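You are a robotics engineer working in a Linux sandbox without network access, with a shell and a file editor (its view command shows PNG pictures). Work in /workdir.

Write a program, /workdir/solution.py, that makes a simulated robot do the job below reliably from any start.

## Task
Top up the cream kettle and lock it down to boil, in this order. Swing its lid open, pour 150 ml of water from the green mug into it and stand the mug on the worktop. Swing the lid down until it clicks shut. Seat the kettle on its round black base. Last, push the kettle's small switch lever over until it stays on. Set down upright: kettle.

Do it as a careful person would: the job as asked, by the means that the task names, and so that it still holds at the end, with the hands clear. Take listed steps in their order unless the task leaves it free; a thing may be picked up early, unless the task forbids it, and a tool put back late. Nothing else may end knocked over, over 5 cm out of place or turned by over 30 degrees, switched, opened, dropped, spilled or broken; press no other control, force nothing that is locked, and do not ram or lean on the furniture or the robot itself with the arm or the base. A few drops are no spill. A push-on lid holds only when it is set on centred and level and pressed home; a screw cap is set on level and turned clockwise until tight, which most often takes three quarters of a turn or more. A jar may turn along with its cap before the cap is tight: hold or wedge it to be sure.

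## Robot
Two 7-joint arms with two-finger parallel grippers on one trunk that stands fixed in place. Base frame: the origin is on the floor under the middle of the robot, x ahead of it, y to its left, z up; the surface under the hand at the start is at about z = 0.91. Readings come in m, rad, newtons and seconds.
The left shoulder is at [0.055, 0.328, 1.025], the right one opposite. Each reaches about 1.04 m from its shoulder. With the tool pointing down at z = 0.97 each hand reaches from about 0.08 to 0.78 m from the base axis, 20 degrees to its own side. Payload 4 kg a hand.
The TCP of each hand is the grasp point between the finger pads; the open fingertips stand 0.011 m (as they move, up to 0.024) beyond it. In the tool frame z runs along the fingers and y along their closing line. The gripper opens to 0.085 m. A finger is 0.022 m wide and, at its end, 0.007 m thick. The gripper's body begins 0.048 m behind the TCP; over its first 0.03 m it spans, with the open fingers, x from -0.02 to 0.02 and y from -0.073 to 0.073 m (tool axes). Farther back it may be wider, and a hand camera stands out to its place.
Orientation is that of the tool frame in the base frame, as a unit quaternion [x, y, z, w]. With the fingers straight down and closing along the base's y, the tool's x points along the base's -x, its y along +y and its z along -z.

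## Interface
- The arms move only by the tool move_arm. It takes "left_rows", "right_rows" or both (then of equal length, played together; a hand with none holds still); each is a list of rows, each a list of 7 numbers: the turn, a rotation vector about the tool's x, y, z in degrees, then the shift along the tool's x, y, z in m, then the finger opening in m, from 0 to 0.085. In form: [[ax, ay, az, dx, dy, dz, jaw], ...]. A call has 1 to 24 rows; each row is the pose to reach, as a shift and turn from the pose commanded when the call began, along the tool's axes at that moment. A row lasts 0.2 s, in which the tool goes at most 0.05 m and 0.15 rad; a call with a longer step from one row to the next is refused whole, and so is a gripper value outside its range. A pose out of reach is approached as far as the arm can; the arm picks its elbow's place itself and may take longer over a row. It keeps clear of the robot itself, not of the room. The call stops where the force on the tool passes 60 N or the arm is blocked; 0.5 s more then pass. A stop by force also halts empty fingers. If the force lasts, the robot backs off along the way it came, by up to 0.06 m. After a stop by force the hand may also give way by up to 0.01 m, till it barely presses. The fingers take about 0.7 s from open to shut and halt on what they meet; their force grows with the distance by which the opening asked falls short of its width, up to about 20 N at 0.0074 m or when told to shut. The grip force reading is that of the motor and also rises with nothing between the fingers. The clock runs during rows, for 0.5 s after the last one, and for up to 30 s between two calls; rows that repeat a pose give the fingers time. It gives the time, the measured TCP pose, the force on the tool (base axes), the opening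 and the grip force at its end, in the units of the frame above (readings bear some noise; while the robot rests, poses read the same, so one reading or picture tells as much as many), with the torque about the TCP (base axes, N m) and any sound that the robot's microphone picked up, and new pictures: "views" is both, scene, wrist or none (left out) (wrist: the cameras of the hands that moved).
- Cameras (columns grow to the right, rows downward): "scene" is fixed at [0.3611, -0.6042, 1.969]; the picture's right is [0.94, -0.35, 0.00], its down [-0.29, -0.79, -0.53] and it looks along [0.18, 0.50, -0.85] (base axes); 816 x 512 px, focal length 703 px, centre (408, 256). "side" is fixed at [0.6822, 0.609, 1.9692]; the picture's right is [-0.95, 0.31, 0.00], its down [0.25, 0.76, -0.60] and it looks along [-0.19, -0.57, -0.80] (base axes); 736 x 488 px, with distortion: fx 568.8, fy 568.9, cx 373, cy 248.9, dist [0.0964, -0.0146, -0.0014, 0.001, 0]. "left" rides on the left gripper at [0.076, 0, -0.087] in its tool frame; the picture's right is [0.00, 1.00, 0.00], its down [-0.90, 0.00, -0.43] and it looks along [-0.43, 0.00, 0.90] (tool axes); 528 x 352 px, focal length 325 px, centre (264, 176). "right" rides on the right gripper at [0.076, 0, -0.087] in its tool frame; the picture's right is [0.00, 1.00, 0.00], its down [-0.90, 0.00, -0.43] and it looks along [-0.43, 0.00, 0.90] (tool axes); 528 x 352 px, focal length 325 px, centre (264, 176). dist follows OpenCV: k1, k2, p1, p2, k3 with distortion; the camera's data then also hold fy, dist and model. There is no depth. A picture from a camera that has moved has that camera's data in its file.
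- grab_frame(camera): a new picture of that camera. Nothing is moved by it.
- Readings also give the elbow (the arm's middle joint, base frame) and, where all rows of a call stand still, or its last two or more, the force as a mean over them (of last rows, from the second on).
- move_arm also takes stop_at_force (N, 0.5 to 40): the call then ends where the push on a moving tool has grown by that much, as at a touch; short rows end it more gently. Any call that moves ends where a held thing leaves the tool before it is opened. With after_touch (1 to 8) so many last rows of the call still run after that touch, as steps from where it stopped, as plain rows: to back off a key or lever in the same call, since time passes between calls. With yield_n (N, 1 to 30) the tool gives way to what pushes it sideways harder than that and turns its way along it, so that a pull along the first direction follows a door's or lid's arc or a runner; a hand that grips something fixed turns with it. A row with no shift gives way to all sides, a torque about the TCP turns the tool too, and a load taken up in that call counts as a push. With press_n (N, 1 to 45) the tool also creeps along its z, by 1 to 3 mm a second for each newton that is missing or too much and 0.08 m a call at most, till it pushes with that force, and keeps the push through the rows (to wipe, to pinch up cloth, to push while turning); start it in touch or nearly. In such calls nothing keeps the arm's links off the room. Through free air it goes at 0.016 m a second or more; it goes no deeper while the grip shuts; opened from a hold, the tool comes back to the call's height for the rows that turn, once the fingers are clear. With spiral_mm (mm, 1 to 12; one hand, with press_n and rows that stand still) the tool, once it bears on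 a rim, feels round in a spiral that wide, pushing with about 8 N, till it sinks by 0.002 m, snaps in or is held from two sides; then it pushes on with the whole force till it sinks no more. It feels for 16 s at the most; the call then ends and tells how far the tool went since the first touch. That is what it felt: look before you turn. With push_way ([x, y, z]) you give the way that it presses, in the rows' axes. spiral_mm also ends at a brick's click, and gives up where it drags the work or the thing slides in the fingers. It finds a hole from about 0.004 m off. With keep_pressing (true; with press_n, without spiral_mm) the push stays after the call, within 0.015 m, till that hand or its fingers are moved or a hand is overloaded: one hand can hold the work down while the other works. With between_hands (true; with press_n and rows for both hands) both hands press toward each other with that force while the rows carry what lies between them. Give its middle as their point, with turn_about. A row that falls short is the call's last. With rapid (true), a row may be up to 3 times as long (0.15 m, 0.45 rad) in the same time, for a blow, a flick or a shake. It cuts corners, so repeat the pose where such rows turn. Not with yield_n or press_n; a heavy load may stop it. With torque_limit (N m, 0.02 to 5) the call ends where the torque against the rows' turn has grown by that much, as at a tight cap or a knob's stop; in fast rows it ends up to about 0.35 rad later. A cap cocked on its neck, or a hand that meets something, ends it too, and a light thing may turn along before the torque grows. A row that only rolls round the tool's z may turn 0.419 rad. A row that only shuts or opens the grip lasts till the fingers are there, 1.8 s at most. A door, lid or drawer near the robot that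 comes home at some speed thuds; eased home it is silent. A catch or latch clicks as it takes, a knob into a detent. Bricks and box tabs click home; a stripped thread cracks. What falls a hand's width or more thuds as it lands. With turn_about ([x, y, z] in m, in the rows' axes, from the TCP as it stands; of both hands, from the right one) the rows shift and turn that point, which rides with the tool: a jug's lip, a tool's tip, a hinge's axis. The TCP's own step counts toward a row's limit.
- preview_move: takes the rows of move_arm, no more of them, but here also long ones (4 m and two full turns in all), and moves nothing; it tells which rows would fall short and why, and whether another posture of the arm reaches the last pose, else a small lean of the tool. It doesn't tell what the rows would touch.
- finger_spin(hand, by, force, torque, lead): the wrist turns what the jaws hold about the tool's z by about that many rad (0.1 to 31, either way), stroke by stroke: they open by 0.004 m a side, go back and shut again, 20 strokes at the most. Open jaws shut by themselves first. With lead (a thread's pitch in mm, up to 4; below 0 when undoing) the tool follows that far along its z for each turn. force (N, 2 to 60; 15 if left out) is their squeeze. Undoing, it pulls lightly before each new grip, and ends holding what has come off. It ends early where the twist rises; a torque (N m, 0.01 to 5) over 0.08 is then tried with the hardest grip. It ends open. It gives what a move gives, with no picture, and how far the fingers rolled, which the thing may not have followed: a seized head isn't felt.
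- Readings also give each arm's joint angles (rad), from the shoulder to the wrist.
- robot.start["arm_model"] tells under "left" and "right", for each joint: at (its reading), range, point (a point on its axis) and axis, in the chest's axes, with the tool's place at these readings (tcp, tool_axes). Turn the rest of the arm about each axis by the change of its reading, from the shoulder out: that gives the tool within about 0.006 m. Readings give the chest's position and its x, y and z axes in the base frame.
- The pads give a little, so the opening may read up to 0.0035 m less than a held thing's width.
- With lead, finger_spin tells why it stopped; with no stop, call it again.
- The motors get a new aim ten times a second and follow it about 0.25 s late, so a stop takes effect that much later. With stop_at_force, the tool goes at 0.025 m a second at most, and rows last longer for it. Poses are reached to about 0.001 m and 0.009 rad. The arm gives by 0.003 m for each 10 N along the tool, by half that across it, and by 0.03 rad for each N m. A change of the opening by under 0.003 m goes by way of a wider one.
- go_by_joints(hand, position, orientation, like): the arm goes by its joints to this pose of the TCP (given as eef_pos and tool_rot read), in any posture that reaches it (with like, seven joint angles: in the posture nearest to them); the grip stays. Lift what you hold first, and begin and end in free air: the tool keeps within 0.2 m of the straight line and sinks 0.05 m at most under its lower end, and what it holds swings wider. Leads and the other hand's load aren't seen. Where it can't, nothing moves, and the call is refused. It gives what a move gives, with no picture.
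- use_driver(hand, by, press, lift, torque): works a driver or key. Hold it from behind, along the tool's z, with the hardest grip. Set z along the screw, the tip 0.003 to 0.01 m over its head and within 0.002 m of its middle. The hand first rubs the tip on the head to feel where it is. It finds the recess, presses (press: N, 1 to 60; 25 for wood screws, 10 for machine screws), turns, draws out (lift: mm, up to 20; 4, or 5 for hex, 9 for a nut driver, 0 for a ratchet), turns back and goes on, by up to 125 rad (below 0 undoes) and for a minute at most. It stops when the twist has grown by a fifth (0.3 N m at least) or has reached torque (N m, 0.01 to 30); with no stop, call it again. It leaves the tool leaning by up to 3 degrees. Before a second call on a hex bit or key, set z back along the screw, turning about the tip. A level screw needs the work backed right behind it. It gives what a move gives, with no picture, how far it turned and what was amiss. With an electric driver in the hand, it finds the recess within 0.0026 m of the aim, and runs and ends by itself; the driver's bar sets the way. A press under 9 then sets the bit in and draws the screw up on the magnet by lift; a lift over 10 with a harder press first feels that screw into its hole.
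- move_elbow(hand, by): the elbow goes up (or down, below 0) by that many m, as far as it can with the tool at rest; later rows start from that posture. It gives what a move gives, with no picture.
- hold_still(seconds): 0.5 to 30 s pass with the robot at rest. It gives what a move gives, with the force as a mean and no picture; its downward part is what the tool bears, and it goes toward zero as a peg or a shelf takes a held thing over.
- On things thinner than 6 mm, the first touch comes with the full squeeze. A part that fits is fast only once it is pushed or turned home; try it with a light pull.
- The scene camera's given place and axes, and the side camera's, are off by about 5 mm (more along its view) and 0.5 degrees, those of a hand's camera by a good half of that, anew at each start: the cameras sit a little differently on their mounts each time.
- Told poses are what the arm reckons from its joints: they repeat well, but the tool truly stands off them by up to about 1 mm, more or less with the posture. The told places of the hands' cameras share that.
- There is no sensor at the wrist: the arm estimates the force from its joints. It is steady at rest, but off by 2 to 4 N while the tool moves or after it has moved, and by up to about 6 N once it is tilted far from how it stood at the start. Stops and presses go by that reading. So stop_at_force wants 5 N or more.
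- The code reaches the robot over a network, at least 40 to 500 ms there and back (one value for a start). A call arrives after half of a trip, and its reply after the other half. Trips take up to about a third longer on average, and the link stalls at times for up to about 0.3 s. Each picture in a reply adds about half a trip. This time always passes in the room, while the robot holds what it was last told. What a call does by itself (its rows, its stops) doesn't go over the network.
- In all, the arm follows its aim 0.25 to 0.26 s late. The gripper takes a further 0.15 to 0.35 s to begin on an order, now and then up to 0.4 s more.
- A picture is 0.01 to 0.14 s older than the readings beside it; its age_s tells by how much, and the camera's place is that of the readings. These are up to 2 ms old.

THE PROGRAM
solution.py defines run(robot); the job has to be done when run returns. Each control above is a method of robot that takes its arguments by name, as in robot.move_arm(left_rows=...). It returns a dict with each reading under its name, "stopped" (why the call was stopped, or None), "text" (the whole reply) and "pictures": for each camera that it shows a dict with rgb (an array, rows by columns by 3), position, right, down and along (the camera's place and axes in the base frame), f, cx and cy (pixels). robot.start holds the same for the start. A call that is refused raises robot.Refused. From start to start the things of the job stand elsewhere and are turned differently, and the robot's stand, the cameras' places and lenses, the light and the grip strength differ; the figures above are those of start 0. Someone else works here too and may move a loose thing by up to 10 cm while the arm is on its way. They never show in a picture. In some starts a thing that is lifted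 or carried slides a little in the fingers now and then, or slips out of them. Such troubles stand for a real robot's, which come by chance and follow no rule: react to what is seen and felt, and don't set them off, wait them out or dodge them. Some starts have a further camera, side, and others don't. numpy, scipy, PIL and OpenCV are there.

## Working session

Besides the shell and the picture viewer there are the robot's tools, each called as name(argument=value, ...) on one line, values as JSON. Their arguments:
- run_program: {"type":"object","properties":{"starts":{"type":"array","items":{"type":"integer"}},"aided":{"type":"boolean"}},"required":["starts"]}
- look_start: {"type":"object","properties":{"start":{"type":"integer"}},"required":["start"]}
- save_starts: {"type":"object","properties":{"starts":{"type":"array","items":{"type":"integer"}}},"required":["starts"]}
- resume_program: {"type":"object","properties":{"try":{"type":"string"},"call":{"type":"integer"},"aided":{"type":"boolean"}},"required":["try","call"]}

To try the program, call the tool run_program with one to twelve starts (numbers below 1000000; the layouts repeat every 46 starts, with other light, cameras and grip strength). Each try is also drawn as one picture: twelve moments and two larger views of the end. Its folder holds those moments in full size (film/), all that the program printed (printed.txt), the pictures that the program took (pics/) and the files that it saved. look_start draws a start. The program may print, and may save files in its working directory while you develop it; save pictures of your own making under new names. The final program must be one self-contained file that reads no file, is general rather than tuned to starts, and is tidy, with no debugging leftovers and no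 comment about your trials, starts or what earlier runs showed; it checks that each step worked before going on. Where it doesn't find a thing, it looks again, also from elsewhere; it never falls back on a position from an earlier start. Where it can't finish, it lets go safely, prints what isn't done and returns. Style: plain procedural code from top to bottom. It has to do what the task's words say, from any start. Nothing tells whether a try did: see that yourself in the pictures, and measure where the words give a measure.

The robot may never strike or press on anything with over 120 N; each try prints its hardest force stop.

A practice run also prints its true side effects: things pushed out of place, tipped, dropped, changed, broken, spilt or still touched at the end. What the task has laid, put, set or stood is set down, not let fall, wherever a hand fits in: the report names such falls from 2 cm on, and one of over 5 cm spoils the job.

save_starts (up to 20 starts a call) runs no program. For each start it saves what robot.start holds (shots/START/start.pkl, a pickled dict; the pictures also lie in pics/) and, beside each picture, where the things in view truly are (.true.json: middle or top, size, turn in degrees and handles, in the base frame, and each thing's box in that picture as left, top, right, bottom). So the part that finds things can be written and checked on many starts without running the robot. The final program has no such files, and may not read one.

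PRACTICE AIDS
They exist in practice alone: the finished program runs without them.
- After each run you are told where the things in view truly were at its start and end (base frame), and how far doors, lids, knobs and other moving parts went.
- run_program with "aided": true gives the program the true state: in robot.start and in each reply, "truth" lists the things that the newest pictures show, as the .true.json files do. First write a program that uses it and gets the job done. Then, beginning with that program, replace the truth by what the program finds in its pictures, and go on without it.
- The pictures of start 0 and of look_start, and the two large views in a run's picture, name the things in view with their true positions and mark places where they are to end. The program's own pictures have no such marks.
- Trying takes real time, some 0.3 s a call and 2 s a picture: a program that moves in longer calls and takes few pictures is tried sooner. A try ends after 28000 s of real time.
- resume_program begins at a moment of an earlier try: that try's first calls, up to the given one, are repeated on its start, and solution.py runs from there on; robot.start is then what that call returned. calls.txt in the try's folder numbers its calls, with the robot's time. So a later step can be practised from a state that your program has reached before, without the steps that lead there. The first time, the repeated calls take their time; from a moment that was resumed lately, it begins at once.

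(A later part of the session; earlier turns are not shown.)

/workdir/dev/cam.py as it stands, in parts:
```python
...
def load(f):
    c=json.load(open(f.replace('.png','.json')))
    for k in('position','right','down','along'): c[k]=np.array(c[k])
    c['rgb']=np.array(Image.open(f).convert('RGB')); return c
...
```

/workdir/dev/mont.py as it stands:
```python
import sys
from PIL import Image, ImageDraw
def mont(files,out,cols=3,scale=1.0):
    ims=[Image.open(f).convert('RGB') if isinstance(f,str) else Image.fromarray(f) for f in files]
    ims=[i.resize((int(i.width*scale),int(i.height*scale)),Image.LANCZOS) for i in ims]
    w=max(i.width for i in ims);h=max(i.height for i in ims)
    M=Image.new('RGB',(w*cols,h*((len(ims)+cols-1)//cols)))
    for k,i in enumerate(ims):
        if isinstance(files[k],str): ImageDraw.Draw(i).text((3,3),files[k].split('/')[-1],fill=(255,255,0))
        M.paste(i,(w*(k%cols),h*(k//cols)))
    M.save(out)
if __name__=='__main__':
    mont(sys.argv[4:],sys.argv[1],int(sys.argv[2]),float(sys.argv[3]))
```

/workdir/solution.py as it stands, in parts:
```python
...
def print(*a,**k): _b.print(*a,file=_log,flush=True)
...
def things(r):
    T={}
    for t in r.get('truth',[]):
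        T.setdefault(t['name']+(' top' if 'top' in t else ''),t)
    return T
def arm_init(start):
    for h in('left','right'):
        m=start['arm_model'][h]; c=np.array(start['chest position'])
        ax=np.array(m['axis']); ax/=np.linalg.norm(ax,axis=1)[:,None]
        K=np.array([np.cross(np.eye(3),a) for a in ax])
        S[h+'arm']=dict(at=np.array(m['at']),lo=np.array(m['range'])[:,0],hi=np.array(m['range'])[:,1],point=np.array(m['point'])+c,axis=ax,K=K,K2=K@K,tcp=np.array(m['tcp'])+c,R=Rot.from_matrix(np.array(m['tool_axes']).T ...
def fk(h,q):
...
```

View /workdir/view/a.png

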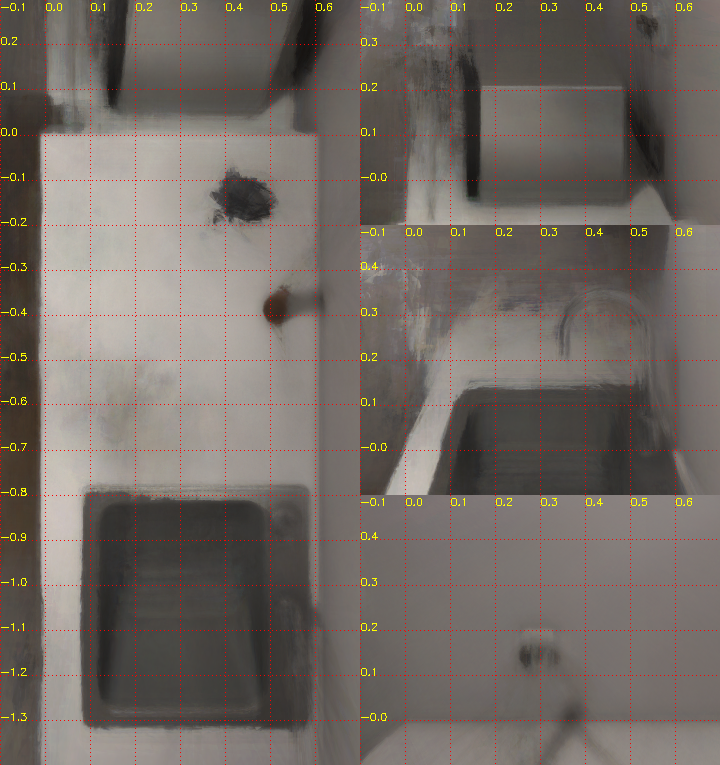

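```bash
cd /workdir; mkdir -p dev/src; cat > dev/src/10_head.py <<'E'
"""Top up the kettle from the green mug, shut it, seat it on its base and switch it on."""

import itertools
from types import SimpleNamespace

import cv2
import numpy as np
from scipy import ndimage
from scipy.spatial.transform import Rotation

HANDS = ("left", "right")
AHEAD, LEFT, UP = np.eye(3)
WORKTOP_Z = 0.91
JAW_OPEN = 0.085
CAMERA_AT = np.array([0.076, 0.0, -0.087])
CAMERA_ALONG = np.array([-0.4306, 0.0, 0.9025])

# Kettle frame: origin under the middle of the body, x toward the handle, z up.
KNOB = np.array([-0.0128, 0.0, 0.2225])
HINGE = np.array([0.0616, 0.0, 0.199])
LID_OPEN = np.radians(82)
KETTLE_RIM_Z = 0.196
LEVER_BEARING = np.radians(-60)

# Mug frame: origin under the middle of the body, x toward the handle, z up.
MUG_RADIUS = 0.039
MUG_HEIGHT = 0.095

BASE_RADIUS = 0.0895
BASE_RIM_Z = 0.023
BASE_SEAT_Z = 0.017


class GiveUp(Exception):
    """A step cannot be finished."""
E
cat > dev/src/20_geom.py <<'E'
# ---------------------------------------------------------------- geometry
# A pose is a 4 x 4 matrix; the helpers also take stacks of them.

def unit(v):
    v = np.asarray(v, float)
    return v / np.maximum(np.linalg.norm(v, axis=-1, keepdims=True), 1e-12)


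def wrap(angle):
    return (angle + np.pi) % (2 * np.pi) - np.pi


def heading(angle):
    return np.stack([np.cos(angle), np.sin(angle), np.zeros_like(angle, float)], -1)


def bearing(v):
    return np.arctan2(v[..., 1], v[..., 0])


def place(pose):
    return pose[..., :3, 3]


def axis(pose, index):
    return pose[..., :3, index]


def make_pose(at=(0, 0, 0), turn=(0, 0, 0)):
    pose = np.eye(4)
    pose[:3, :3] = cv2.Rodrigues(np.array(turn, float))[0]
    pose[:3, 3] = at
    return pose


def turn_about(point, turn):
    return make_pose(point, turn) @ make_pose(-np.asarray(point, float))


def pose_along(at, z, x):
    """The pose at a point whose z axis is given and whose x axis is as near to x as can be."""
    z = unit(z)
    x = unit(x - z * np.dot(x, z))
    pose = np.eye(4)
    pose[:3] = np.column_stack([x, np.cross(z, x), z, at])
    return pose


def tool_pose(at, course, pitch, roll=0.0):
    """The tool pointing along a course and pitched down; without roll its camera is on top."""
    level = np.array([[0, 0, 1, 0], [0, -1, 0, 0], [1, 0, 0, 0], [0, 0, 0, 1]])
    return make_pose(at, UP * course) @ make_pose(turn=LEFT * pitch) @ level @ make_pose(turn=UP * roll)


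def standing(x, y, yaw=0.0, height=0.0):
    return make_pose([x, y, WORKTOP_Z + height], UP * yaw)


def raised(pose, height):
    return make_pose(UP * height) @ pose


def backed(pose, distance):
    return pose @ make_pose(-UP * distance)


def apply(pose, points):
    points = np.asarray(points, float)
    shift = place(pose) if points.ndim == 1 else place(pose)[..., None, :]
    return points @ np.swapaxes(pose[..., :3, :3], -1, -2) + shift


def turn_between(a, b):
    """Rotation vector, in base axes, from pose a to pose b."""
    return Rotation.from_matrix(b[..., :3, :3] @ np.swapaxes(a[..., :3, :3], -1, -2)).as_rotvec()


def gap_between(a, b):
    return np.linalg.norm(place(b) - place(a), axis=-1), np.linalg.norm(turn_between(a, b), axis=-1)


def in_steps(poses, step, turn):
    """Poses along the straight legs between the given ones, without the first."""
    out = []
    for a, b in zip(poses[:-1], poses[1:]):
        distance, angle = gap_between(a, b)
        count = max(1, int(np.ceil(max(np.max(distance) / step, np.max(angle) / turn))))
        whole_turn = turn_between(a, b)
        for share in np.arange(1, count + 1) / count:
            pose = a + (b - a) * share
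            pose[..., :3, :3] = Rotation.from_rotvec(whole_turn * share).as_matrix() @ a[..., :3, :3]
            out.append(pose)
    return out
E
cat > dev/src/30_arm.py <<'E'
# ---------------------------------------------------------------- arm kinematics

def read_arm(start, hand):
    model = start["arm_model"][hand]
    chest = np.eye(4)
    chest[:3] = np.column_stack([*start["chest axes"], start["chest position"]])
    points = apply(chest, model["point"] + [model["tcp"]])
    axes = unit(np.array(model["axis"]) @ chest[:3, :3].T)
    tool = chest @ pose_along(model["tcp"], model["tool_axes"][2], model["tool_axes"][0])
    low, high = np.array(model["range"]).T
    return SimpleNamespace(at=np.array(model["at"]), low=low, high=high, foot=points[0], axes=axes,
                           links=np.diff(points, axis=0), tool=tool[:3, :3],
                           shoulder=np.array([*points[0, :2], points[1, 2]]),
                           skews=np.array([np.cross(np.eye(3), a) for a in axes]))


def forward(arm, joints):
    """Tool poses, joint points and joint axes for rows of joint angles."""
    angles = np.atleast_2d(joints) - arm.at
    count = len(angles)
    sines, cosines = np.sin(angles)[..., None, None], np.cos(angles)[..., None, None]
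    turns = np.eye(3) + sines * arm.skews + (1 - cosines) * (arm.skews @ arm.skews)
    points, axes = np.empty((2, count, 7, 3))
    rotation, point = np.eye(3), arm.foot
    for i in range(7):
        points[:, i], axes[:, i] = point, rotation @ arm.axes[i]
        rotation = rotation @ turns[:, i]
        point = point + rotation @ arm.links[i]
    tools = np.tile(np.eye(4), (count, 1, 1))
    tools[:, :3, :3], tools[:, :3, 3] = rotation @ arm.tool, point
    return tools, points, axes


def follow(arm, joints, targets, rounds=2):
    """The nearest joint angles that reach the targets, and by how much they fall short."""
    bending = [1, 3, 5]
    for done in range(rounds + 1):
        tools, points, axes = forward(arm, joints)
        twist = np.cross(tools[:, :3, :3], targets[..., :3, :3], axis=-2).sum(-1) / 2
        miss = np.concatenate([place(targets) - place(tools), 0.3 * twist], 1)
        if done == rounds:
            return joints, np.linalg.norm(miss, axis=1)
        rates = np.concatenate([np.cross(axes, place(tools)[:, None] - points), 0.3 * axes], 2)
        change = (rates @ np.linalg.solve(np.swapaxes(rates, 1, 2) @ rates + 1e-4 * np.eye(6), miss[..., None]))[..., 0]
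        joints = joints + change / np.maximum(1, np.abs(change).max(1, keepdims=True) / 0.4)
        joints[:, bending] = np.clip(joints[:, bending], arm.low[bending], arm.high[bending])


def postures(arm, targets, swivels):
    """Joint angles for the targets, with the elbow swung out of its highest place by the swivels."""
    (tool,), (points,), (axes,) = forward(arm, np.zeros(7))
    upper, fore, palm = np.linalg.norm(np.diff([points[1], points[3], points[5], place(tool)], axis=0), axis=1)
    rest = pose_along(UP, UP, np.cross(axes[3], UP))[:3, :3]
    signs = np.sign(axes @ (UP + axes[3]))
    span = place(targets) - palm * axis(targets, 2) - arm.shoulder
    length = np.clip(np.linalg.norm(span, axis=1), upper - fore + 0.01, upper + fore - 0.002)
    along = unit(span)
    across = unit(np.cross(UP, along))
    hinge = across * np.cos(swivels)[:, None] + np.cross(along, across) * np.sin(swivels)[:, None]
    rise = np.arccos((upper ** 2 + length ** 2 - fore ** 2) / (2 * upper * length))
    bend = np.arccos((length ** 2 - upper ** 2 - fore ** 2) / (2 * upper * fore))
    bone = Rotation.from_rotvec(-hinge * rise[:, None]).apply(along)
    upper_arm = np.stack([np.cross(hinge, bone), hinge, bone], -1)
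    forearm = upper_arm @ Rotation.from_rotvec(LEFT * bend[:, None]).as_matrix()
    wrist = np.swapaxes(forearm, 1, 2) @ targets[:, :3, :3] @ tool[:3, :3].T @ rest
    return signs * np.column_stack([*ball_joint(rest.T @ upper_arm), bend, *ball_joint(wrist)])


def ball_joint(m):
    """The angles about z, y and z that make up the rotations."""
    return np.arctan2(m[:, 1, 2], m[:, 0, 2]), np.arccos(m[:, 2, 2].clip(-1, 1)), np.arctan2(m[:, 2, 1], -m[:, 2, 0])


def twins(tracks):
    """The four joint tracks (shoulder or wrist turned over) that give the arm the same shapes."""
    out = []
    for shoulder, wrist in itertools.product((0, 1), repeat=2):
        twin = tracks * [1, 1 - 2 * shoulder, 1, 1, 1, 1 - 2 * wrist, 1]
        twin = twin + np.pi * np.array([shoulder, 0, shoulder, 0, wrist, 0, wrist])
        out.append(twin + wrap(twin[0]) - twin[0])
    return np.array(out)


# ---------------------------------------------------------------- clearance
# The arms and their loads are sets of balls (x, y, z, radius); the room is a list of solids.

def block(pose, low, high):
    low, high = np.array(low), np.array(high)
    return "block", pose @ make_pose((low + high) / 2), (high - low) / 2


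def drum(pose, foot_radius, top_radius, height):
    return "drum", pose, (foot_radius, top_radius, height)


def rod(a, b, radius):
    return "rod", make_pose(a), (np.subtract(b, a), radius)


def distance_to(solid, points):
    kind, pose, size = solid
    local = (points - place(pose)) @ pose[:3, :3]
    if kind == "rod":
        span, radius = size
        share = np.clip(local @ span / (span @ span), 0, 1)
        return np.linalg.norm(local - share[..., None] * span, axis=-1) - radius
    if kind == "block":
        outside = np.moveaxis(np.abs(local) - size, -1, 0)
    else:
        foot_radius, top_radius, height = size
        radius = np.interp(local[..., 2], [0, height], [foot_radius, top_radius])
        outside = np.array([np.hypot(local[..., 0], local[..., 1]) - radius,
                            np.abs(local[..., 2] - height / 2) - height / 2])
    return np.sqrt((np.maximum(outside, 0) ** 2).sum(0)) + np.minimum(outside.max(0), 0)


def room_for(solids, centres, radii):
    """Least distance, up to 0.1 m, between the solids and each row of balls."""
    least = np.full(len(centres), 0.1)
    low, high = centres.min(0), centres.max(0)
    reach = np.linalg.norm(high - low, axis=1) / 2 + radii + 0.1
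    for solid in solids:
        near = distance_to(solid, (low + high) / 2) < reach
        if near.any():
            least = np.minimum(least, (distance_to(solid, centres[:, near]) - radii[near]).min(1))
    return least


def fingertip(jaw):
    """How far the fingertips stand beyond the TCP."""
    return 0.024 - 0.013 * (jaw / JAW_OPEN) ** 2.5


def finger_balls(jaw):
    tip, half = fingertip(jaw), jaw / 2
    one = np.array([[0, half + 0.004, tip - 0.008, 0.011], [0, half + 0.008, tip - 0.028, 0.013],
                    [0, half + 0.016, tip - 0.050, 0.017]])
    return np.vstack([one, one * [1, -1, 1, 1]])


def palm_balls(jaw):
    paired = np.array([[0, 0.040 + 0.18 * jaw, -0.066, 0.020], [0, 0.018, -0.070, 0.024], [0.056, 0.026, -0.150, 0.027]])
    single = [[0.083, 0, -0.100, 0.023], [0.053, 0, -0.115, 0.015], [-0.038, 0, -0.102, 0.028]]
    trunk = [[0, 0, -depth, 0.042] for depth in (0.115, 0.15, 0.19, 0.23, 0.27)]
    return np.vstack([paired, paired * [1, -1, 1, 1], single, trunk])


def link_balls(points, axes):
    shoulder, elbow, wrist = points[:, 1], points[:, 3], points[:, 5]
    centres = [shoulder + (elbow - shoulder) * share for share in (0.45, 0.6, 0.75, 0.88)]
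    centres += [elbow + side * 0.03 * axes[:, 3] for side in (-1, 1)]
    centres += [elbow + (wrist - elbow) * share for share in (0.2, 0.4, 0.6, 0.8)]
    centres += [wrist + side * 0.028 * axes[:, 5] for side in (-1, 1)]
    return np.stack(centres, 1), np.array([0.058] * 6 + [0.052] * 4 + [0.043] * 2)


def kitchen_solids(corner):
    """Worktop, wall, microwave, tap and plug, from the worktop's front left corner."""
    return [block(corner, (0, -2, -1), (0.7, 0.8, 0)), block(corner, (0.62, -2, -1), (1.2, 2, 2)),
            block(corner, (0.09, 0.08, -0.1), (0.62, 0.7, 0.215)), block(corner, (0.33, -1.14, 0), (0.62, -1.01, 0.37)),
            block(corner, (0.575, -0.345, 0.12), (0.62, -0.255, 0.22))]


def kettle_solids(kettle, lid=0.0):
    top = kettle @ turn_about(HINGE, LEFT * lid)
    handle = apply(kettle, [[0.06, 0, 0.179], [0.103, 0, 0.179], [0.121, 0, 0.158], [0.127, 0, 0.055], [0.07, 0, 0.035]])
    return [drum(kettle, 0.079, 0.063, KETTLE_RIM_Z), rod(*apply(kettle, [[-0.045, 0, 0.17], [-0.068, 0, 0.186]]), 0.014),
            block(kettle @ make_pose(turn=UP * LEVER_BEARING), (0.07, -0.014, 0.016), (0.127, 0.014, 0.028)),
            drum(top @ make_pose([0.003, 0, KETTLE_RIM_Z]), 0.06, 0.04, 0.014),
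            rod(*apply(top, [KNOB - 0.012 * UP, KNOB - 0.004 * UP]), 0.012),
            *[rod(a, b, 0.012) for a, b in zip(handle[:-1], handle[1:])]]


def mug_solids(mug):
    return [drum(mug, MUG_RADIUS, MUG_RADIUS, MUG_HEIGHT), block(mug, (0.03, -0.007, 0.02), (0.076, 0.007, 0.083))]


def robot_solids(bot, hand):
    """The parts of the robot that this hand's arm has to keep away from."""
    other = other_hand(hand)
    (tool,), (points,), _ = forward(bot.arm[other], bot.joints[other])
    solids = [rod(arm.shoulder - 0.4 * UP, arm.shoulder, 0.07) for arm in bot.arm.values()]
    solids += [rod((-0.08, 0, 0.7), (-0.08, 0, 1.5), 0.04), rod((-0.03, -0.04, 1.54), (-0.03, 0.04, 1.54), 0.1),
               block(np.eye(4), (-0.2, -0.45, 0), (0.16, 0.45, 0.75)),
               rod(points[1], points[3], 0.07), rod(points[3], points[5], 0.065),
               rod(points[5], apply(tool, [0, 0, -0.03]), 0.055),
               block(tool, (-0.056, -0.075, -0.17), (0.1, 0.075, -0.04))]
    return solids


def other_hand(hand):
    return HANDS[hand == "left"]


def solids_of(bot, names):
    makers = {"kitchen": kitchen_solids, "mug": mug_solids, "kettle": lambda pose: kettle_solids(pose, bot.lid),
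              "base": lambda pose: [drum(pose, BASE_RADIUS, BASE_RADIUS, BASE_RIM_Z)],
              "mill": lambda pose: [drum(pose, 0.032, 0.026, 0.182)]}
    return [solid for name in names if name in bot.things for solid in makers[name](bot.things[name])]


def surroundings(bot, hand, without=()):
    return robot_solids(bot, hand) + solids_of(bot, [name for name in bot.things if name not in without])


def arm_room(arm, joints, solids, tool_balls, link_solids=()):
    """Clearance of the whole arm from the solids, and of its links alone from the link solids."""
    tools, points, axes = forward(arm, joints)
    return np.minimum(room_for(solids, apply(tools, tool_balls[:, :3]), tool_balls[:, 3]),
                      room_for([*solids, *link_solids], *link_balls(points, axes)) - 0.015)


def hand_balls(jaw):
    return np.vstack([finger_balls(jaw), palm_balls(jaw)])


# ---------------------------------------------------------------- planning

def rate_paths(bot, hand, paths, solids, balls, link_solids=(), start=None, margin=0.008):
    """Cost (infinite where it can't be done) and first and last joint angles for each path of tool poses."""
    arm, paths = bot.arm[hand], np.array(paths)
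    swivels = np.radians([0, -30, 30, -60, 60] if start is None else [0])
    legs = np.swapaxes(np.repeat(paths, len(swivels), 0), 0, 1)
    if start is None:
        joints = postures(arm, legs[0], np.tile(swivels, len(paths)))
    else:
        joints = np.broadcast_to(start, (len(paths), 7))
    steps = [legs[0], *in_steps(legs, 0.05, 0.25)]
    tracks = np.zeros((len(steps), len(joints), 7))
    room = np.full(len(joints), 0.1)
    alive = np.arange(len(joints))
    for i, targets in enumerate(steps):
        joints, miss = follow(arm, joints, targets[alive], 2 if i else 3)
        tracks[i, alive] = joints
        room[alive] = np.minimum(room[alive], arm_room(arm, joints, solids, balls, link_solids))
        good = (miss < 0.002) & (room[alive] > margin)
        joints, alive = joints[good], alive[good]
        if not len(alive):
            break
    tracks = twins(tracks) if start is None else tracks[None]
    low = np.maximum(arm.low, [-9, -9, -9, 0.25, -9, -9, -9])
    slack = np.minimum(tracks - low, arm.high - tracks).min(1)
    slack[..., ::2] /= 2.5
    cost = (2 * np.exp(-slack / 0.15).sum(-1) + 3 * np.exp(-np.maximum(room, 0) / 0.02)
            + 0.1 * np.abs(np.diff(tracks, axis=1)).max(-1).sum(1) + 0.12 * np.abs(tracks[:, 0] - bot.joints[hand]).max(-1))
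    cost[(slack.min(-1) < 0.04) | ~np.isin(np.arange(len(room)), alive)] = np.inf
    cost = np.swapaxes(cost, 0, 1).reshape(len(paths), -1)
    ends = np.moveaxis(tracks[:, [0, -1]], 0, 2).reshape(2, len(paths), -1, 7)
    best = np.arange(len(paths)), cost.argmin(1)
    return cost[best], ends[0][best], ends[1][best]


def joint_route(arm, start, goal, solids, balls):
    """Joint angles to pass through so that the arm keeps clear of the solids, or None."""
    ends = arm_room(arm, np.array([start, goal]), solids, balls)

    def clear(a, b):
        line = np.linspace(a, b, int(np.abs(b - a).max() / 0.04) + 2)
        away = np.abs(line[:, None] - [start, goal]).max(-1)
        return (arm_room(arm, line, solids, balls) > np.minimum(0.04, (ends - 0.004 + 0.06 * away).min(1))).all()

    if clear(start, goal):
        return [goal]
    random = np.random.default_rng(0)
    trees = [[[start]], [[goal]]]
    for attempt in range(700):
        aim = start + (goal - start) * random.random(7) + random.normal(size=7) * min(0.2 + attempt / 100, 1.2)
        aim = np.clip(aim, arm.low + 0.2, arm.high - 0.2)
        if arm_room(arm, aim, solids, balls)[0] < 0.05:
            continue
        links = []
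        for tree in trees:
            nearest = sorted(tree, key=lambda way: np.linalg.norm(way[-1] - aim) + 0.3 * len(way))[:3]
            way = next((way for way in nearest if clear(way[-1], aim)), None)
            if way:
                tree.append(way + [aim])
                links.append(way)
        if len(links) == 2:
            way, route = links[0] + [aim] + links[1][::-1], []
            while len(way) > 1:
                way = way[next((i for i in range(len(way) - 1, 1, -1) if clear(way[0], way[i])), 1):]
                route.append(way[0])
            return route
    return None
E
cat > dev/src/40_move.py <<'E'
# ---------------------------------------------------------------- moving

def note(bot, reply):
    """Keep the readings of a reply."""
    for hand in HANDS:
        bot.joints[hand] = np.array(reply[hand + "_joint angles"])
        bot.tool[hand] = make_pose(reply[hand + "_eef_pos"], Rotation.from_quat(reply[hand + "_tool_rot"]).as_rotvec())
        bot.width[hand] = reply[hand + "_gripper_width"]
        bot.force[hand] = np.array(reply.get(hand + "_mean force", reply[hand + "_ft_force"]))
    bot.heard += str(reply.get("heard", ""))
    return reply


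def play(bot, hand, poses, jaw=None, **options):
    """Send one row for each pose; tells whether the hand got to the last one."""
    if jaw is not None:
        bot.jaw[hand] = jaw
    for first in range(0, len(poses), 24):
        chunk = np.array(poses[first:first + 24])
        moves = np.linalg.inv(bot.aim[hand]) @ chunk
        rows = np.column_stack([Rotation.from_matrix(moves[:, :3, :3]).as_rotvec(degrees=True), place(moves),
                                np.full(len(moves), bot.jaw[hand])])
        reply = note(bot, bot.robot.move_arm(**{hand + "_rows": rows.tolist()}, **options))
        if reply["stopped"] or "out of reach" in reply["text"]:
            bot.aim[hand] = bot.tool[hand]
            return False
        bot.aim[hand] = chunk[-1]
    return True


def glide(bot, hand, poses, jaw=None, speed=0.15, spin=0.6, **options):
    """Move the tool in straight legs through the poses, at the speed (m/s) and spin (rad/s)."""
    return play(bot, hand, in_steps([bot.aim[hand], *poses], 0.2 * speed, 0.2 * spin), jaw, **options)


def set_jaw(bot, hand, jaw):
    play(bot, hand, [bot.aim[hand]], jaw)


def travel(bot, hand, goal):
    """Bring the empty arm to the joint angles through free air; tells whether it got there."""
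    arm = bot.arm[hand]
    route = joint_route(arm, bot.joints[hand], goal, surroundings(bot, hand), hand_balls(bot.jaw[hand]))
    if route is None:
        return False
    while route:
        tools = forward(arm, np.linspace(bot.joints[hand], route[0], 15))[0]
        ends = place(tools[[0, -1]])
        short = np.abs(route[0] - bot.joints[hand]).max() < 0.2
        direct = (distance_to(rod(ends[0], ends[1] + 1e-6, 0), place(tools)).max() < 0.12
                  and place(tools)[:, 2].min() > ends[:, 2].min() - 0.03)
        if direct or short:
            try:
                reply = note(bot, bot.robot.go_by_joints(
                    hand=hand, position=ends[1].tolist(), like=route[0].tolist(),
                    orientation=Rotation.from_matrix(tools[-1, :3, :3]).as_quat().tolist()))
                bot.aim[hand] = bot.tool[hand] if reply["stopped"] else tools[-1]
                if reply["stopped"]:
                    return False
                route.pop(0)
                continue
            except bot.robot.Refused:
                if short:
                    return False
        route.insert(0, (bot.joints[hand] + route[0]) / 2)
    return True


def go_to(bot, hand, pose, like):
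    """Travel to a tool pose in the posture nearest to the given joint angles."""
    return travel(bot, hand, follow(bot.arm[hand], like[None], pose, 4)[0][0])


def wake(robot):
    """The program's state: what the robot reads, what it was told, and what it has found."""
    bot = SimpleNamespace(robot=robot, arm={hand: read_arm(robot.start, hand) for hand in HANDS}, joints={}, tool={},
                          width={}, force={}, heard="", things={}, lid=0.0)
    note(bot, robot.start)
    bot.aim = dict(bot.tool)
    bot.jaw = {hand: min(JAW_OPEN, bot.width[hand]) for hand in HANDS}
    return bot
E
cat > dev/dbg.py <<'E'
# ---- development only
import builtins as _b, time as _time, pickle as _pickle, sys as _sys
_log=open('log.txt','w')
np.set_printoptions(suppress=True,precision=4,linewidth=200)
def dbg(*a): _b.print(*a,file=_log,flush=True)
TRUTH={}
def _things(r):
    for t in r.get('truth',None) or []:
        TRUTH[t['name']+(' top' if 'top' in t else '')]=t
class Spy:
    def __init__(s,robot): s.r=robot; s.start=robot.start; s.Refused=robot.Refused; s.n=0; _things(robot.start); s.last=robot.start
    def __getattr__(s,name):
        def call(**k):
            who=[]; f=_sys._getframe(1)
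            while f and f.f_code.co_name!='run': who.append(f.f_code.co_name); f=f.f_back
            who=[w for w in who if w not in('play','glide','travel','go_to','<listcomp>','<genexpr>')][:2]
            try: r=getattr(s.r,name)(**k)
            except s.Refused as e: dbg('  REFUSED',name,who,e); raise
            s.n+=1; _things(r)
            if 't' in r:
                s.last=r
                hs=[k['hand']] if 'hand' in k else [h for h in HANDS if h+'_rows' in k] or HANDS
                extra=[l for l in r['text'].split('\n') if not l.startswith(('left_','right_','chest','t:','left joints','right joints','stops so','hardest'))]
                for h in hs:
                    dbg(f"  #{s.n} {r['t']} {name[:2]} {'<'.join(who)} {h[0]}",r[h+'_eef_pos'],'F',r.get(h+'_mean force',r[h+'_ft_force']),'T',r[h+'_wrist_torque'],'w',r[h+'_gripper_width'],r[h+'_finger_force'],*(['dq',np.abs(np.array(k['like'])-r[h+'_joint angles']).max().round(2)] if 'like' in k else []),'q',np.round(r[h+'_joint angles'],2).tolist(),*extra)
            return r
        return call
KP=np.array([[0.0315,0,0.098],[0.1251,0,0.113],[0.0616,0,0.199],[0.0359,-0.0625,0.022],[-0.0128,0,0.222]])
def true_kettle():
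    T=TRUTH; M=KP.copy(); M[4]=apply(turn_about(HINGE,LEFT*np.radians(T['kettle lid']['now'])),M[4])
    P=np.array([T['kettle']['centre'],T['kettle']['handles'][0],T['kettle lid']['pivot'],T['kettle switch']['pivot'] if 'kettle switch' in T else [0,0,0],T['kettle lid']['handles'][0]])
    if abs(np.linalg.norm(P[3]-P[0])-np.linalg.norm(M[3]-M[0]))>0.0015 or abs(np.linalg.norm(P[3]-P[1])-np.linalg.norm(M[3]-M[1]))>0.0015: P=P[[0,1,2,4]];M=M[[0,1,2,4]]
    R=Rotation.align_vectors(P-P.mean(0),M-M.mean(0))[0]
    if T['kettle']['tilt']==0: R=Rotation.from_euler('z',R.as_euler('ZYX')[0])
    return make_pose(P.mean(0)-R.apply(M.mean(0)),R.as_rotvec())
def show(pose): return f"{place(pose).round(4)} ypr {Rotation.from_matrix(pose[:3,:3]).as_euler('ZYX',degrees=True).round(1)}"
def true_things():
    T=TRUTH; m=T['mug']; y=np.radians(m['yaw']); c=np.array(m['centre'])-0.019*heading(y)
    C=np.array(T['microwave power dial']['centre'])-[0.36,0.527,0]+[0.228,0.3785,0]
    mill=T['pepper mill']['centre'] if 'pepper mill' in T else C+[0.52,-0.388,0]
    return dict(kettle=true_kettle(),mug=standing(c[0],c[1],y),base=standing(*T['kettle base top']['top'][:2]),kitchen=standing(C[0],C[1]),mill=standing(*mill[:2]))
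E
cat > dev/e3.py <<'E'
def k6(tag=''): dbg('      K',tag,show(true_kettle()))
def run(robot):
    bot=wake(Spy(robot)); bot.things=true_things(); robot=bot.robot
    h='right'; K=bot.things['kettle']; k6()
    G=K@pose_along([0.084,0,0.179],-LEFT,AHEAD)
    t=_time.time(); c,q,_=rate_paths(bot,h,[[backed(G,0.1),G,raised(G,-0.07)]],surroundings(bot,h,['kettle']),hand_balls(0.05)); dbg(c,q,_time.time()-t)
    set_jaw(bot,h,0.05)
    dbg(go_to(bot,h,backed(G,0.1),q[0])); k6()
    glide(bot,h,[G],views='wrist',speed=0.06); k6()
    set_jaw(bot,h,0); k6()
    for a,dz in[(5,0.002),(10,0.004),(15,0.006),(20,0.01),(20,0.03),(25,0.03),(30,0.03),(35,0.03),(40,0.03)]:
        P=raised(turn_about(place(G),axis(K,1)*np.radians(a))@G,dz)
        glide(bot,h,[P],speed=0.025,spin=0.15); k6((a,dz))
    note(bot,robot.hold_still(seconds=5)); k6(); robot.grab_frame(camera='side'); robot.grab_frame(camera='right')
    glide(bot,h,[make_pose([0,0.1,0])@P],speed=0.05); k6(); glide(bot,h,[P],speed=0.05); k6()
    glide(bot,h,[raised(P,-0.02),G],speed=0.025,spin=0.25); k6()
    set_jaw(bot,h,0.05); glide(bot,h,[backed(G,0.09)]); k6()
    K=true_kettle(); G=K@pose_along([0.091,0,0.110],-LEFT,AHEAD)
    glide(bot,h,[backed(G,0.08),G],0.06,views='wrist',speed=0.06); k6()
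    set_jaw(bot,h,0.085); k6()
    for a,dz in[(5,0.005),(10,0.01),(15,0.015),(20,0.02),(20,0.04),(25,0.04)]:
        P=raised(turn_about(place(G),axis(K,1)*np.radians(a))@G,dz)
        glide(bot,h,[P],speed=0.025,spin=0.15); k6((a,dz))
    note(bot,robot.hold_still(seconds=5)); k6(); robot.grab_frame(camera='side'); robot.grab_frame(camera='right')
    glide(bot,h,[make_pose([0,0.1,0])@P],speed=0.05); k6(); glide(bot,h,[P],speed=0.05); k6()
E
cat > dev/build.sh <<'E'
#!/bin/bash
# build.sh [extra dev files...]  : concatenates dev/src/*.py (+ extras) into solution.py
cd /workdir; python3 - "$@" <<'P'
import sys,glob
parts=[open(f).read().strip('\n') for f in sorted(glob.glob('dev/src/*.py'))+sys.argv[1:]]
open('solution.py','w').write('\n\n\n'.join(parts)+'\n')
P
python3 -m py_compile solution.py
E
chmod +x dev/build.sh; dev/build.sh dev/dbg.py dev/e3.py; cd /tmp; python3 - <<'E'
import sys,pickle,time; sys.path.insert(0,'/workdir')
from solution import *
d=pickle.load(open('/workdir/shots/0/start.pkl','rb'))
for h in HANDS:
    arm=read_arm(d,h); T,P,A=forward(arm,np.zeros(7)); print(T[0].round(3),P[0].round(3).tolist(),A[0].round(2).tolist())
    q=np.random.uniform(arm.low,arm.high,(1000,7))*0.9; T=forward(arm,q)[0]
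    q2=postures(arm,T,np.zeros(1000)); print(np.percentile(gap_between(forward(arm,q2)[0],T),[50,95],axis=1))
    for tw in twins(q2[None]): print(np.percentile(gap_between(forward(arm,tw[0])[0],T),[95],axis=1))
    t=time.time(); print(np.percentile(follow(arm,q2,T,3)[1],[50,90,95]),time.time()-t)
E
```

```text
[[-1.     0.     0.     0.06 ]
 [-0.    -1.    -0.     0.329]
 [ 0.    -0.     1.     2.069]
 [ 0.     0.     0.     1.   ]] [[0.06, 0.33, 0.896], [0.06, 0.336, 1.025], [0.06, 0.342, 1.235], [0.06, 0.336, 1.446], [0.06, 0.329, 1.654], [0.06, 0.329, 1.76], [0.06, 0.329, 1.927]] [[0.0, 0.0, -1.0], [0.0, 1.0, 0.0], [0.0, -0.0, 1.0], [0.0, 1.0, 0.0], [0.0, -0.0, 1.0], [0.0, 1.0, -0.0], [0.0, -0.0, 1.0]]
[[0.0011 0.0002]
 [0.0246 0.0003]]
[[0.0246 0.0003]]
[[0.0247 0.0003]]
[[0.0248 0.0003]]
[[0.0249 0.0002]]
[0.     0.0002 0.0551] 0.01115107536315918
[[-1.     0.    -0.     0.06 ]
 [-0.    -1.     0.    -0.328]
 [-0.     0.     1.     2.069]
 [ 0.     0.     0.     1.   ]] [[0.06, -0.33, 0.896], [0.06, -0.335, 1.025], [0.06, -0.342, 1.235], [0.06, -0.335, 1.446], [0.06, -0.329, 1.654], [0.06, -0.329, 1.76], [0.06, -0.328, 1.927]] [[0.0, 0.0, 1.0], [-0.0, 1.0, 0.0], [0.0, -0.0, -1.0], [-0.0, 1.0, -0.0], [0.0, -0.0, -1.0], [-0.0, 1.0, 0.0], [0.0, -0.0, -1.0]]
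[[0.0011 0.0001]
 [0.0246 0.0002]]
[[0.0246 0.0002]]
[[0.0247 0.0002]]
[[0.0249 0.0003]]
[[0.0249 0.0002]]
[0.     0.0002 0.0227] 0.010784387588500977
```

run_program(starts=[0], aided=true)

```text
start 0: the program ran to its end; ended at 51 s after 33 calls; force stops 0; side effects: kettle is still touched; pressed on counter with the arm or base; picture: runs/007_start0/film.png
truly, at the start (base frame, m): kettle lid middle [0.598, -0.155, 1.109], turned to -0.0 degrees (shut 0.0, open 82.0); mug middle [0.36, 0.125, 0.957], turned -122.0 degrees; kettle middle [0.57, -0.158, 1.008], turned -172.0 degrees; left kitchen unit worktop top [0.538, 0.003, 0.91], turned -90.0 degrees; kettle base top [0.575, 0.239, 0.927], turned 69.0 degrees; kettle switch middle [0.533, -0.066, 0.932], turned to -0.0 degrees (shut 0.0, open 14.0); microwave power dial middle [0.36, 0.527, 1.044], turned to 180.0 degrees (shut 0.0, open 180.0); microwave timer dial middle [0.36, 0.527, 0.947], turned to 0.0 degrees (shut 0.0, open 300.0); kettle base middle [0.575, 0.239, 0.921], turned -111.0 degrees; microwave door middle [0.388, 0.756, 0.991], turned to 0.0 degrees (shut 0.0, open 100.0)
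truly, at the end (base frame, m): kettle lid middle [0.615, -0.155, 1.109], turned to -0.0 degrees (shut 0.0, open 82.0); mug middle [0.36, 0.125, 0.957], turned -122.0 degrees; kettle middle [0.587, -0.157, 1.008], turned -174.0 degrees; left kitchen unit worktop top [0.538, 0.003, 0.91], turned -90.0 degrees; kettle base top [0.575, 0.239, 0.927], turned 69.0 degrees; kettle switch middle [0.552, -0.064, 0.932], turned to 0.0 degrees (shut 0.0, open 14.0); microwave power dial middle [0.36, 0.527, 1.044], turned to 180.0 degrees (shut 0.0, open 180.0); microwave timer dial middle [0.36, 0.527, 0.947], turned to 0.0 degrees (shut 0.0, open 300.0); pepper mill middle [0.748, -0.01, 1.0], turned 90.0 degrees; kettle base middle [0.575, 0.239, 0.921], turned -111.0 degrees; kettle base plug middle [0.838, 0.08, 1.08], turned -90.0 degrees; kettle base cord middle [0.762, 0.12, 0.942]; plug middle [0.772, -0.48, 0.926], turned -90.0 degrees; microwave door middle [0.388, 0.756, 0.991], turned to 0.0 degrees (shut 0.0, open 100.0)
truly, parts that move: kettle lid turns from 0 (shut) to 82 (open) degrees: -0 at the start, -0 to -0 on the way, -0 at the end; kettle switch turns from 0 (shut) to 14 (open) degrees: -0 at the start, -0 to -0 on the way, 0 at the end; microwave power dial turns from 0 (shut) to 180 (open) degrees: 180 at the start, 180 to 180 on the way, 180 at the end; microwave timer dial turns from 0 (shut) to 300 (open) degrees: 0 at the start, 0 to 0 on the way, 0 at the end; microwave door turns from 0 (shut) to 100 (open) degrees: 0 at the start, 0 to 0 on the way, 0 at the end
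```

```bash
cd /workdir; cat > dev/lg.sh <<'E'
#!/bin/bash
# lg.sh [run dir]: compact log
d=${1:-$(ls -d /workdir/runs/* | tail -1)}
sed -e 's/ q \[[^]]*\]//' $d/log.txt | tr -s ' ' | sed -z 's/\n K / K /g' | cut -c1-${2:-230}
E
chmod +x dev/lg.sh; dev/lg.sh; d=$(ls -d runs/* | tail -1); python3 dev/mont.py view/a.png 3 0.7 $(ls $d/pics/*.png | grep -v /000)
```

```text
 K [ 0.6011 -0.1538 0.91 ] ypr [-172.2 0. 0. ]
[inf] [[-0.4407 0.8872 0.0006 1.3806 -1.1745 2.0032 -2.3563]] 0.003316640853881836
 #1 1.2 mo set_jaw r [0.3732, -0.335, 1.1292] F [0.21, -0.48, 0.2] T [0.1, 0.05, -0.01] w 0.0504 0.0
False K [ 0.6011 -0.1538 0.91 ] ypr [-172.2 0. 0. ]
 #2 6.5 mo r [0.5178, -0.165, 1.0891] F [0.5, -4.2, 0.9] T [0.06, -0.26, -0.33] w 0.0504 0.0 K [ 0.6034 -0.1497 0.91 ] ypr [-175.8 0. 0. ]
 #3 8.6 mo set_jaw r [0.5178, -0.1654, 1.0894] F [2.07, -4.38, 1.75] T [0.16, -0.01, -0.09] w 0.0252 19.8 K [ 0.6035 -0.1498 0.91 ] ypr [-175.7 0. 0. ]
 #4 9.8 mo r [0.5181, -0.1674, 1.0895] F [-1.3, -5.1, -0.2] T [0.14, 0.08, -0.34] w 0.0256 19.9 the right upper arm leant on something, up to 65 N stopped in row 3 (right hand): the arm was blocked (upper arm on something outside)
 #5 11.3 mo r [0.5174, -0.1693, 1.0895] F [-1.9, -3.8, 1.0] T [0.06, 0.15, -0.52] w 0.0268 20.2 the right upper arm leant on something, up to 65 N stopped in row 5 (right hand): the arm was blocked (upper arm on something outside)
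 #6 12.6 mo r [0.5181, -0.1717, 1.0898] F [-2.9, -6.5, 0.5] T [0.1, -0.06, -0.51] w 0.0276 19.1 the right upper arm leant on something, up to 86 N stopped in row 4 (right hand): the arm was blocked (upper arm on something outside)
 #7 13.9 mo r [0.518, -0.1721, 1.0897] F [-2.7, -3.3, 0.7] T [0.03, 0.05, -0.43] w 0.028 19.8 the right upper arm leant on something, up to 66 N stopped in row 4 (right hand): the arm was blocked (upper arm on something outside); 
 #8 15.1 mo r [0.5184, -0.1733, 1.0897] F [-3.0, -2.1, 1.8] T [-0.04, -0.02, -0.59] w 0.028 19.7 the right upper arm leant on something, up to 44 N stopped in row 3 (right hand): the arm was blocked (upper arm on something outside
 #9 16.5 mo r [0.5198, -0.174, 1.0894] F [1.3, -3.6, -6.0] T [0.06, 0.06, -0.1] w 0.0288 19.5 the right upper arm leant on something, up to 58 N stopped in row 4 (right hand): the arm was blocked (upper arm on something outside); 
 #10 17.7 mo r [0.5196, -0.1755, 1.0894] F [-1.5, -3.9, 0.2] T [-0.15, -0.06, -0.39] w 0.0288 19.7 the right upper arm leant on something, up to 49 N stopped in row 3 (right hand): the arm was blocked (upper arm on something outsi
 #11 18.8 mo r [0.5202, -0.1775, 1.0893] F [-2.0, -2.8, 1.5] T [-0.26, -0.09, -0.21] w 0.0288 19.7 the right upper arm leant on something, up to 64 N stopped in row 3 (right hand): the arm was blocked (upper arm on something outsi
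 #12 20.1 mo r [0.5209, -0.1801, 1.089] F [-1.4, -3.4, -1.5] T [-0.02, -0.14, -0.21] w 0.0292 19.9 the right upper arm leant on something, up to 53 N stopped in row 4 (right hand): the arm was blocked (upper arm on something outsi
 #13 25.8 ho l [0.3734, 0.3358, 1.1297] F [-0.55, -0.58, 1.59] T [0.02, -0.26, -0.06] w 0.0852 0.1 the right upper arm leant on something, up to 21 N
 #13 25.8 ho r [0.5209, -0.1801, 1.089] F [-1.09, -3.16, -1.39] T [-0.07, -0.13, -0.21] w 0.0292 20.1 the right upper arm leant on something, up to 21 N K [ 0.6136 -0.1627 0.91 ] ypr [-173.4 0. 0. ]
 #16 27.6 mo r [0.5227, -0.1677, 1.0888] F [-0.5, -5.5, -4.2] T [0.08, -0.01, -0.39] w 0.0296 20.1 the right upper arm leant on something, up to 54 N stopped in row 3 (right hand): the arm was blocked (upper arm on something outsi
 #17 28.6 mo r [0.5212, -0.1685, 1.0887] F [-0.6, -2.9, -2.3] T [0.04, 0.15, -0.06] w 0.0296 19.6 the right upper arm leant on something, up to 42 N stopped in row 2 (right hand): the arm was blocked (upper arm on something outsid
 #18 29.7 mo r [0.5219, -0.1712, 1.0885] F [-2.2, -3.3, -3.6] T [0.01, 0.02, -0.35] w 0.0296 19.7 the right upper arm leant on something, up to 58 N stopped in row 2 (right hand): the arm was blocked (upper arm on something outsid
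 #19 31.0 mo set_jaw r [0.5234, -0.1719, 1.0915] F [-0.9, -3.0, -0.68] T [0.15, -0.21, -0.55] w 0.05 0.1 the right upper arm leant on something, up to 10 N
 #20 32.2 mo r [0.5224, -0.1876, 1.0967] F [0.5, -3.5, -0.3] T [0.3, -0.16, -0.35] w 0.05 0.1 the right upper arm leant on something, up to 68 N stopped in row 3 (right hand): the arm was blocked (upper arm on something outside); 
 #21 33.3 mo r [0.5212, -0.189, 1.0933] F [0.1, -3.3, 2.0] T [0.06, -0.26, -0.38] w 0.06 0.0 the right upper arm leant on something, up to 64 N stopped in row 3 (right hand): the arm was blocked (upper arm on something outside); t
 #22 34.7 mo set_jaw r [0.5217, -0.1895, 1.0933] F [-0.19, -3.07, 1.58] T [0.15, -0.3, -0.44] w 0.0852 0.1 the right upper arm leant on something, up to 9 N K [ 0.6181 -0.1533 0.91 ] ypr [-173.6 0. 0. ]
 #23 36.0 mo r [0.522, -0.1861, 1.0904] F [-1.2, -4.1, 0.4] T [0.23, -0.28, -0.52] w 0.0852 0.0 the right upper arm leant on something, up to 67 N stopped in row 4 (right hand): the arm was blocked (upper arm on something outside)
 #24 37.2 mo r [0.5214, -0.1827, 1.0891] F [-1.2, -3.4, -0.3] T [0.35, -0.22, -0.53] w 0.0852 0.0 the right upper arm leant on something, up to 67 N stopped in row 3 (right hand): the arm was blocked (upper arm on something outsid
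 #25 38.4 mo r [0.5215, -0.1803, 1.0883] F [-1.2, -3.1, 0.8] T [0.28, -0.34, -0.51] w 0.0852 0.0 the right upper arm leant on something, up to 63 N stopped in row 3 (right hand): the arm was blocked (upper arm on something outside
 #26 39.7 mo r [0.5219, -0.1786, 1.088] F [-0.6, -3.8, 2.0] T [0.05, -0.25, -0.5] w 0.0852 0.0 the right upper arm leant on something, up to 63 N stopped in row 3 (right hand): the arm was blocked (upper arm on something outside);
 #27 40.8 mo r [0.5217, -0.1765, 1.0896] F [0.0, -2.9, 0.5] T [0.19, -0.16, -0.31] w 0.0852 0.0 the right upper arm leant on something, up to 86 N stopped in row 3 (right hand): the arm was blocked (upper arm on something outside)
 #28 41.9 mo r [0.5212, -0.1748, 1.0896] F [0.5, -3.8, 2.5] T [-0.08, -0.23, -0.29] w 0.0852 0.1 the right upper arm leant on something, up to 60 N stopped in row 3 (right hand): the arm was blocked (upper arm on something outside
 #29 47.6 ho l [0.3735, 0.3356, 1.1297] F [-0.18, -1.49, 0.86] T [0.11, -0.17, -0.2] w 0.0852 0.1 the right upper arm leant on something, up to 14 N
 #29 47.6 ho r [0.5211, -0.1748, 1.0896] F [0.45, -3.94, 2.27] T [0.0, -0.3, -0.3] w 0.0852 0.1 the right upper arm leant on something, up to 14 N K [ 0.6181 -0.1533 0.91 ] ypr [-173.6 0. 0. ]
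 #32 50.2 mo r [0.5233, -0.1668, 1.0895] F [-1.6, -4.8, 2.8] T [-0.15, -0.31, -0.52] w 0.0852 0.1 the right upper arm leant on something, up to 85 N stopped in row 3 (right hand): the arm was blocked (upper arm on something outsid
 #33 51.4 mo r [0.5238, -0.1666, 1.0845] F [0.6, -4.8, 3.8] T [-0.24, -0.26, -0.14] w 0.0852 0.0 the right upper arm leant on something, up to 54 N stopped in row 3 (right hand): the arm was blocked (upper arm on something outside
```

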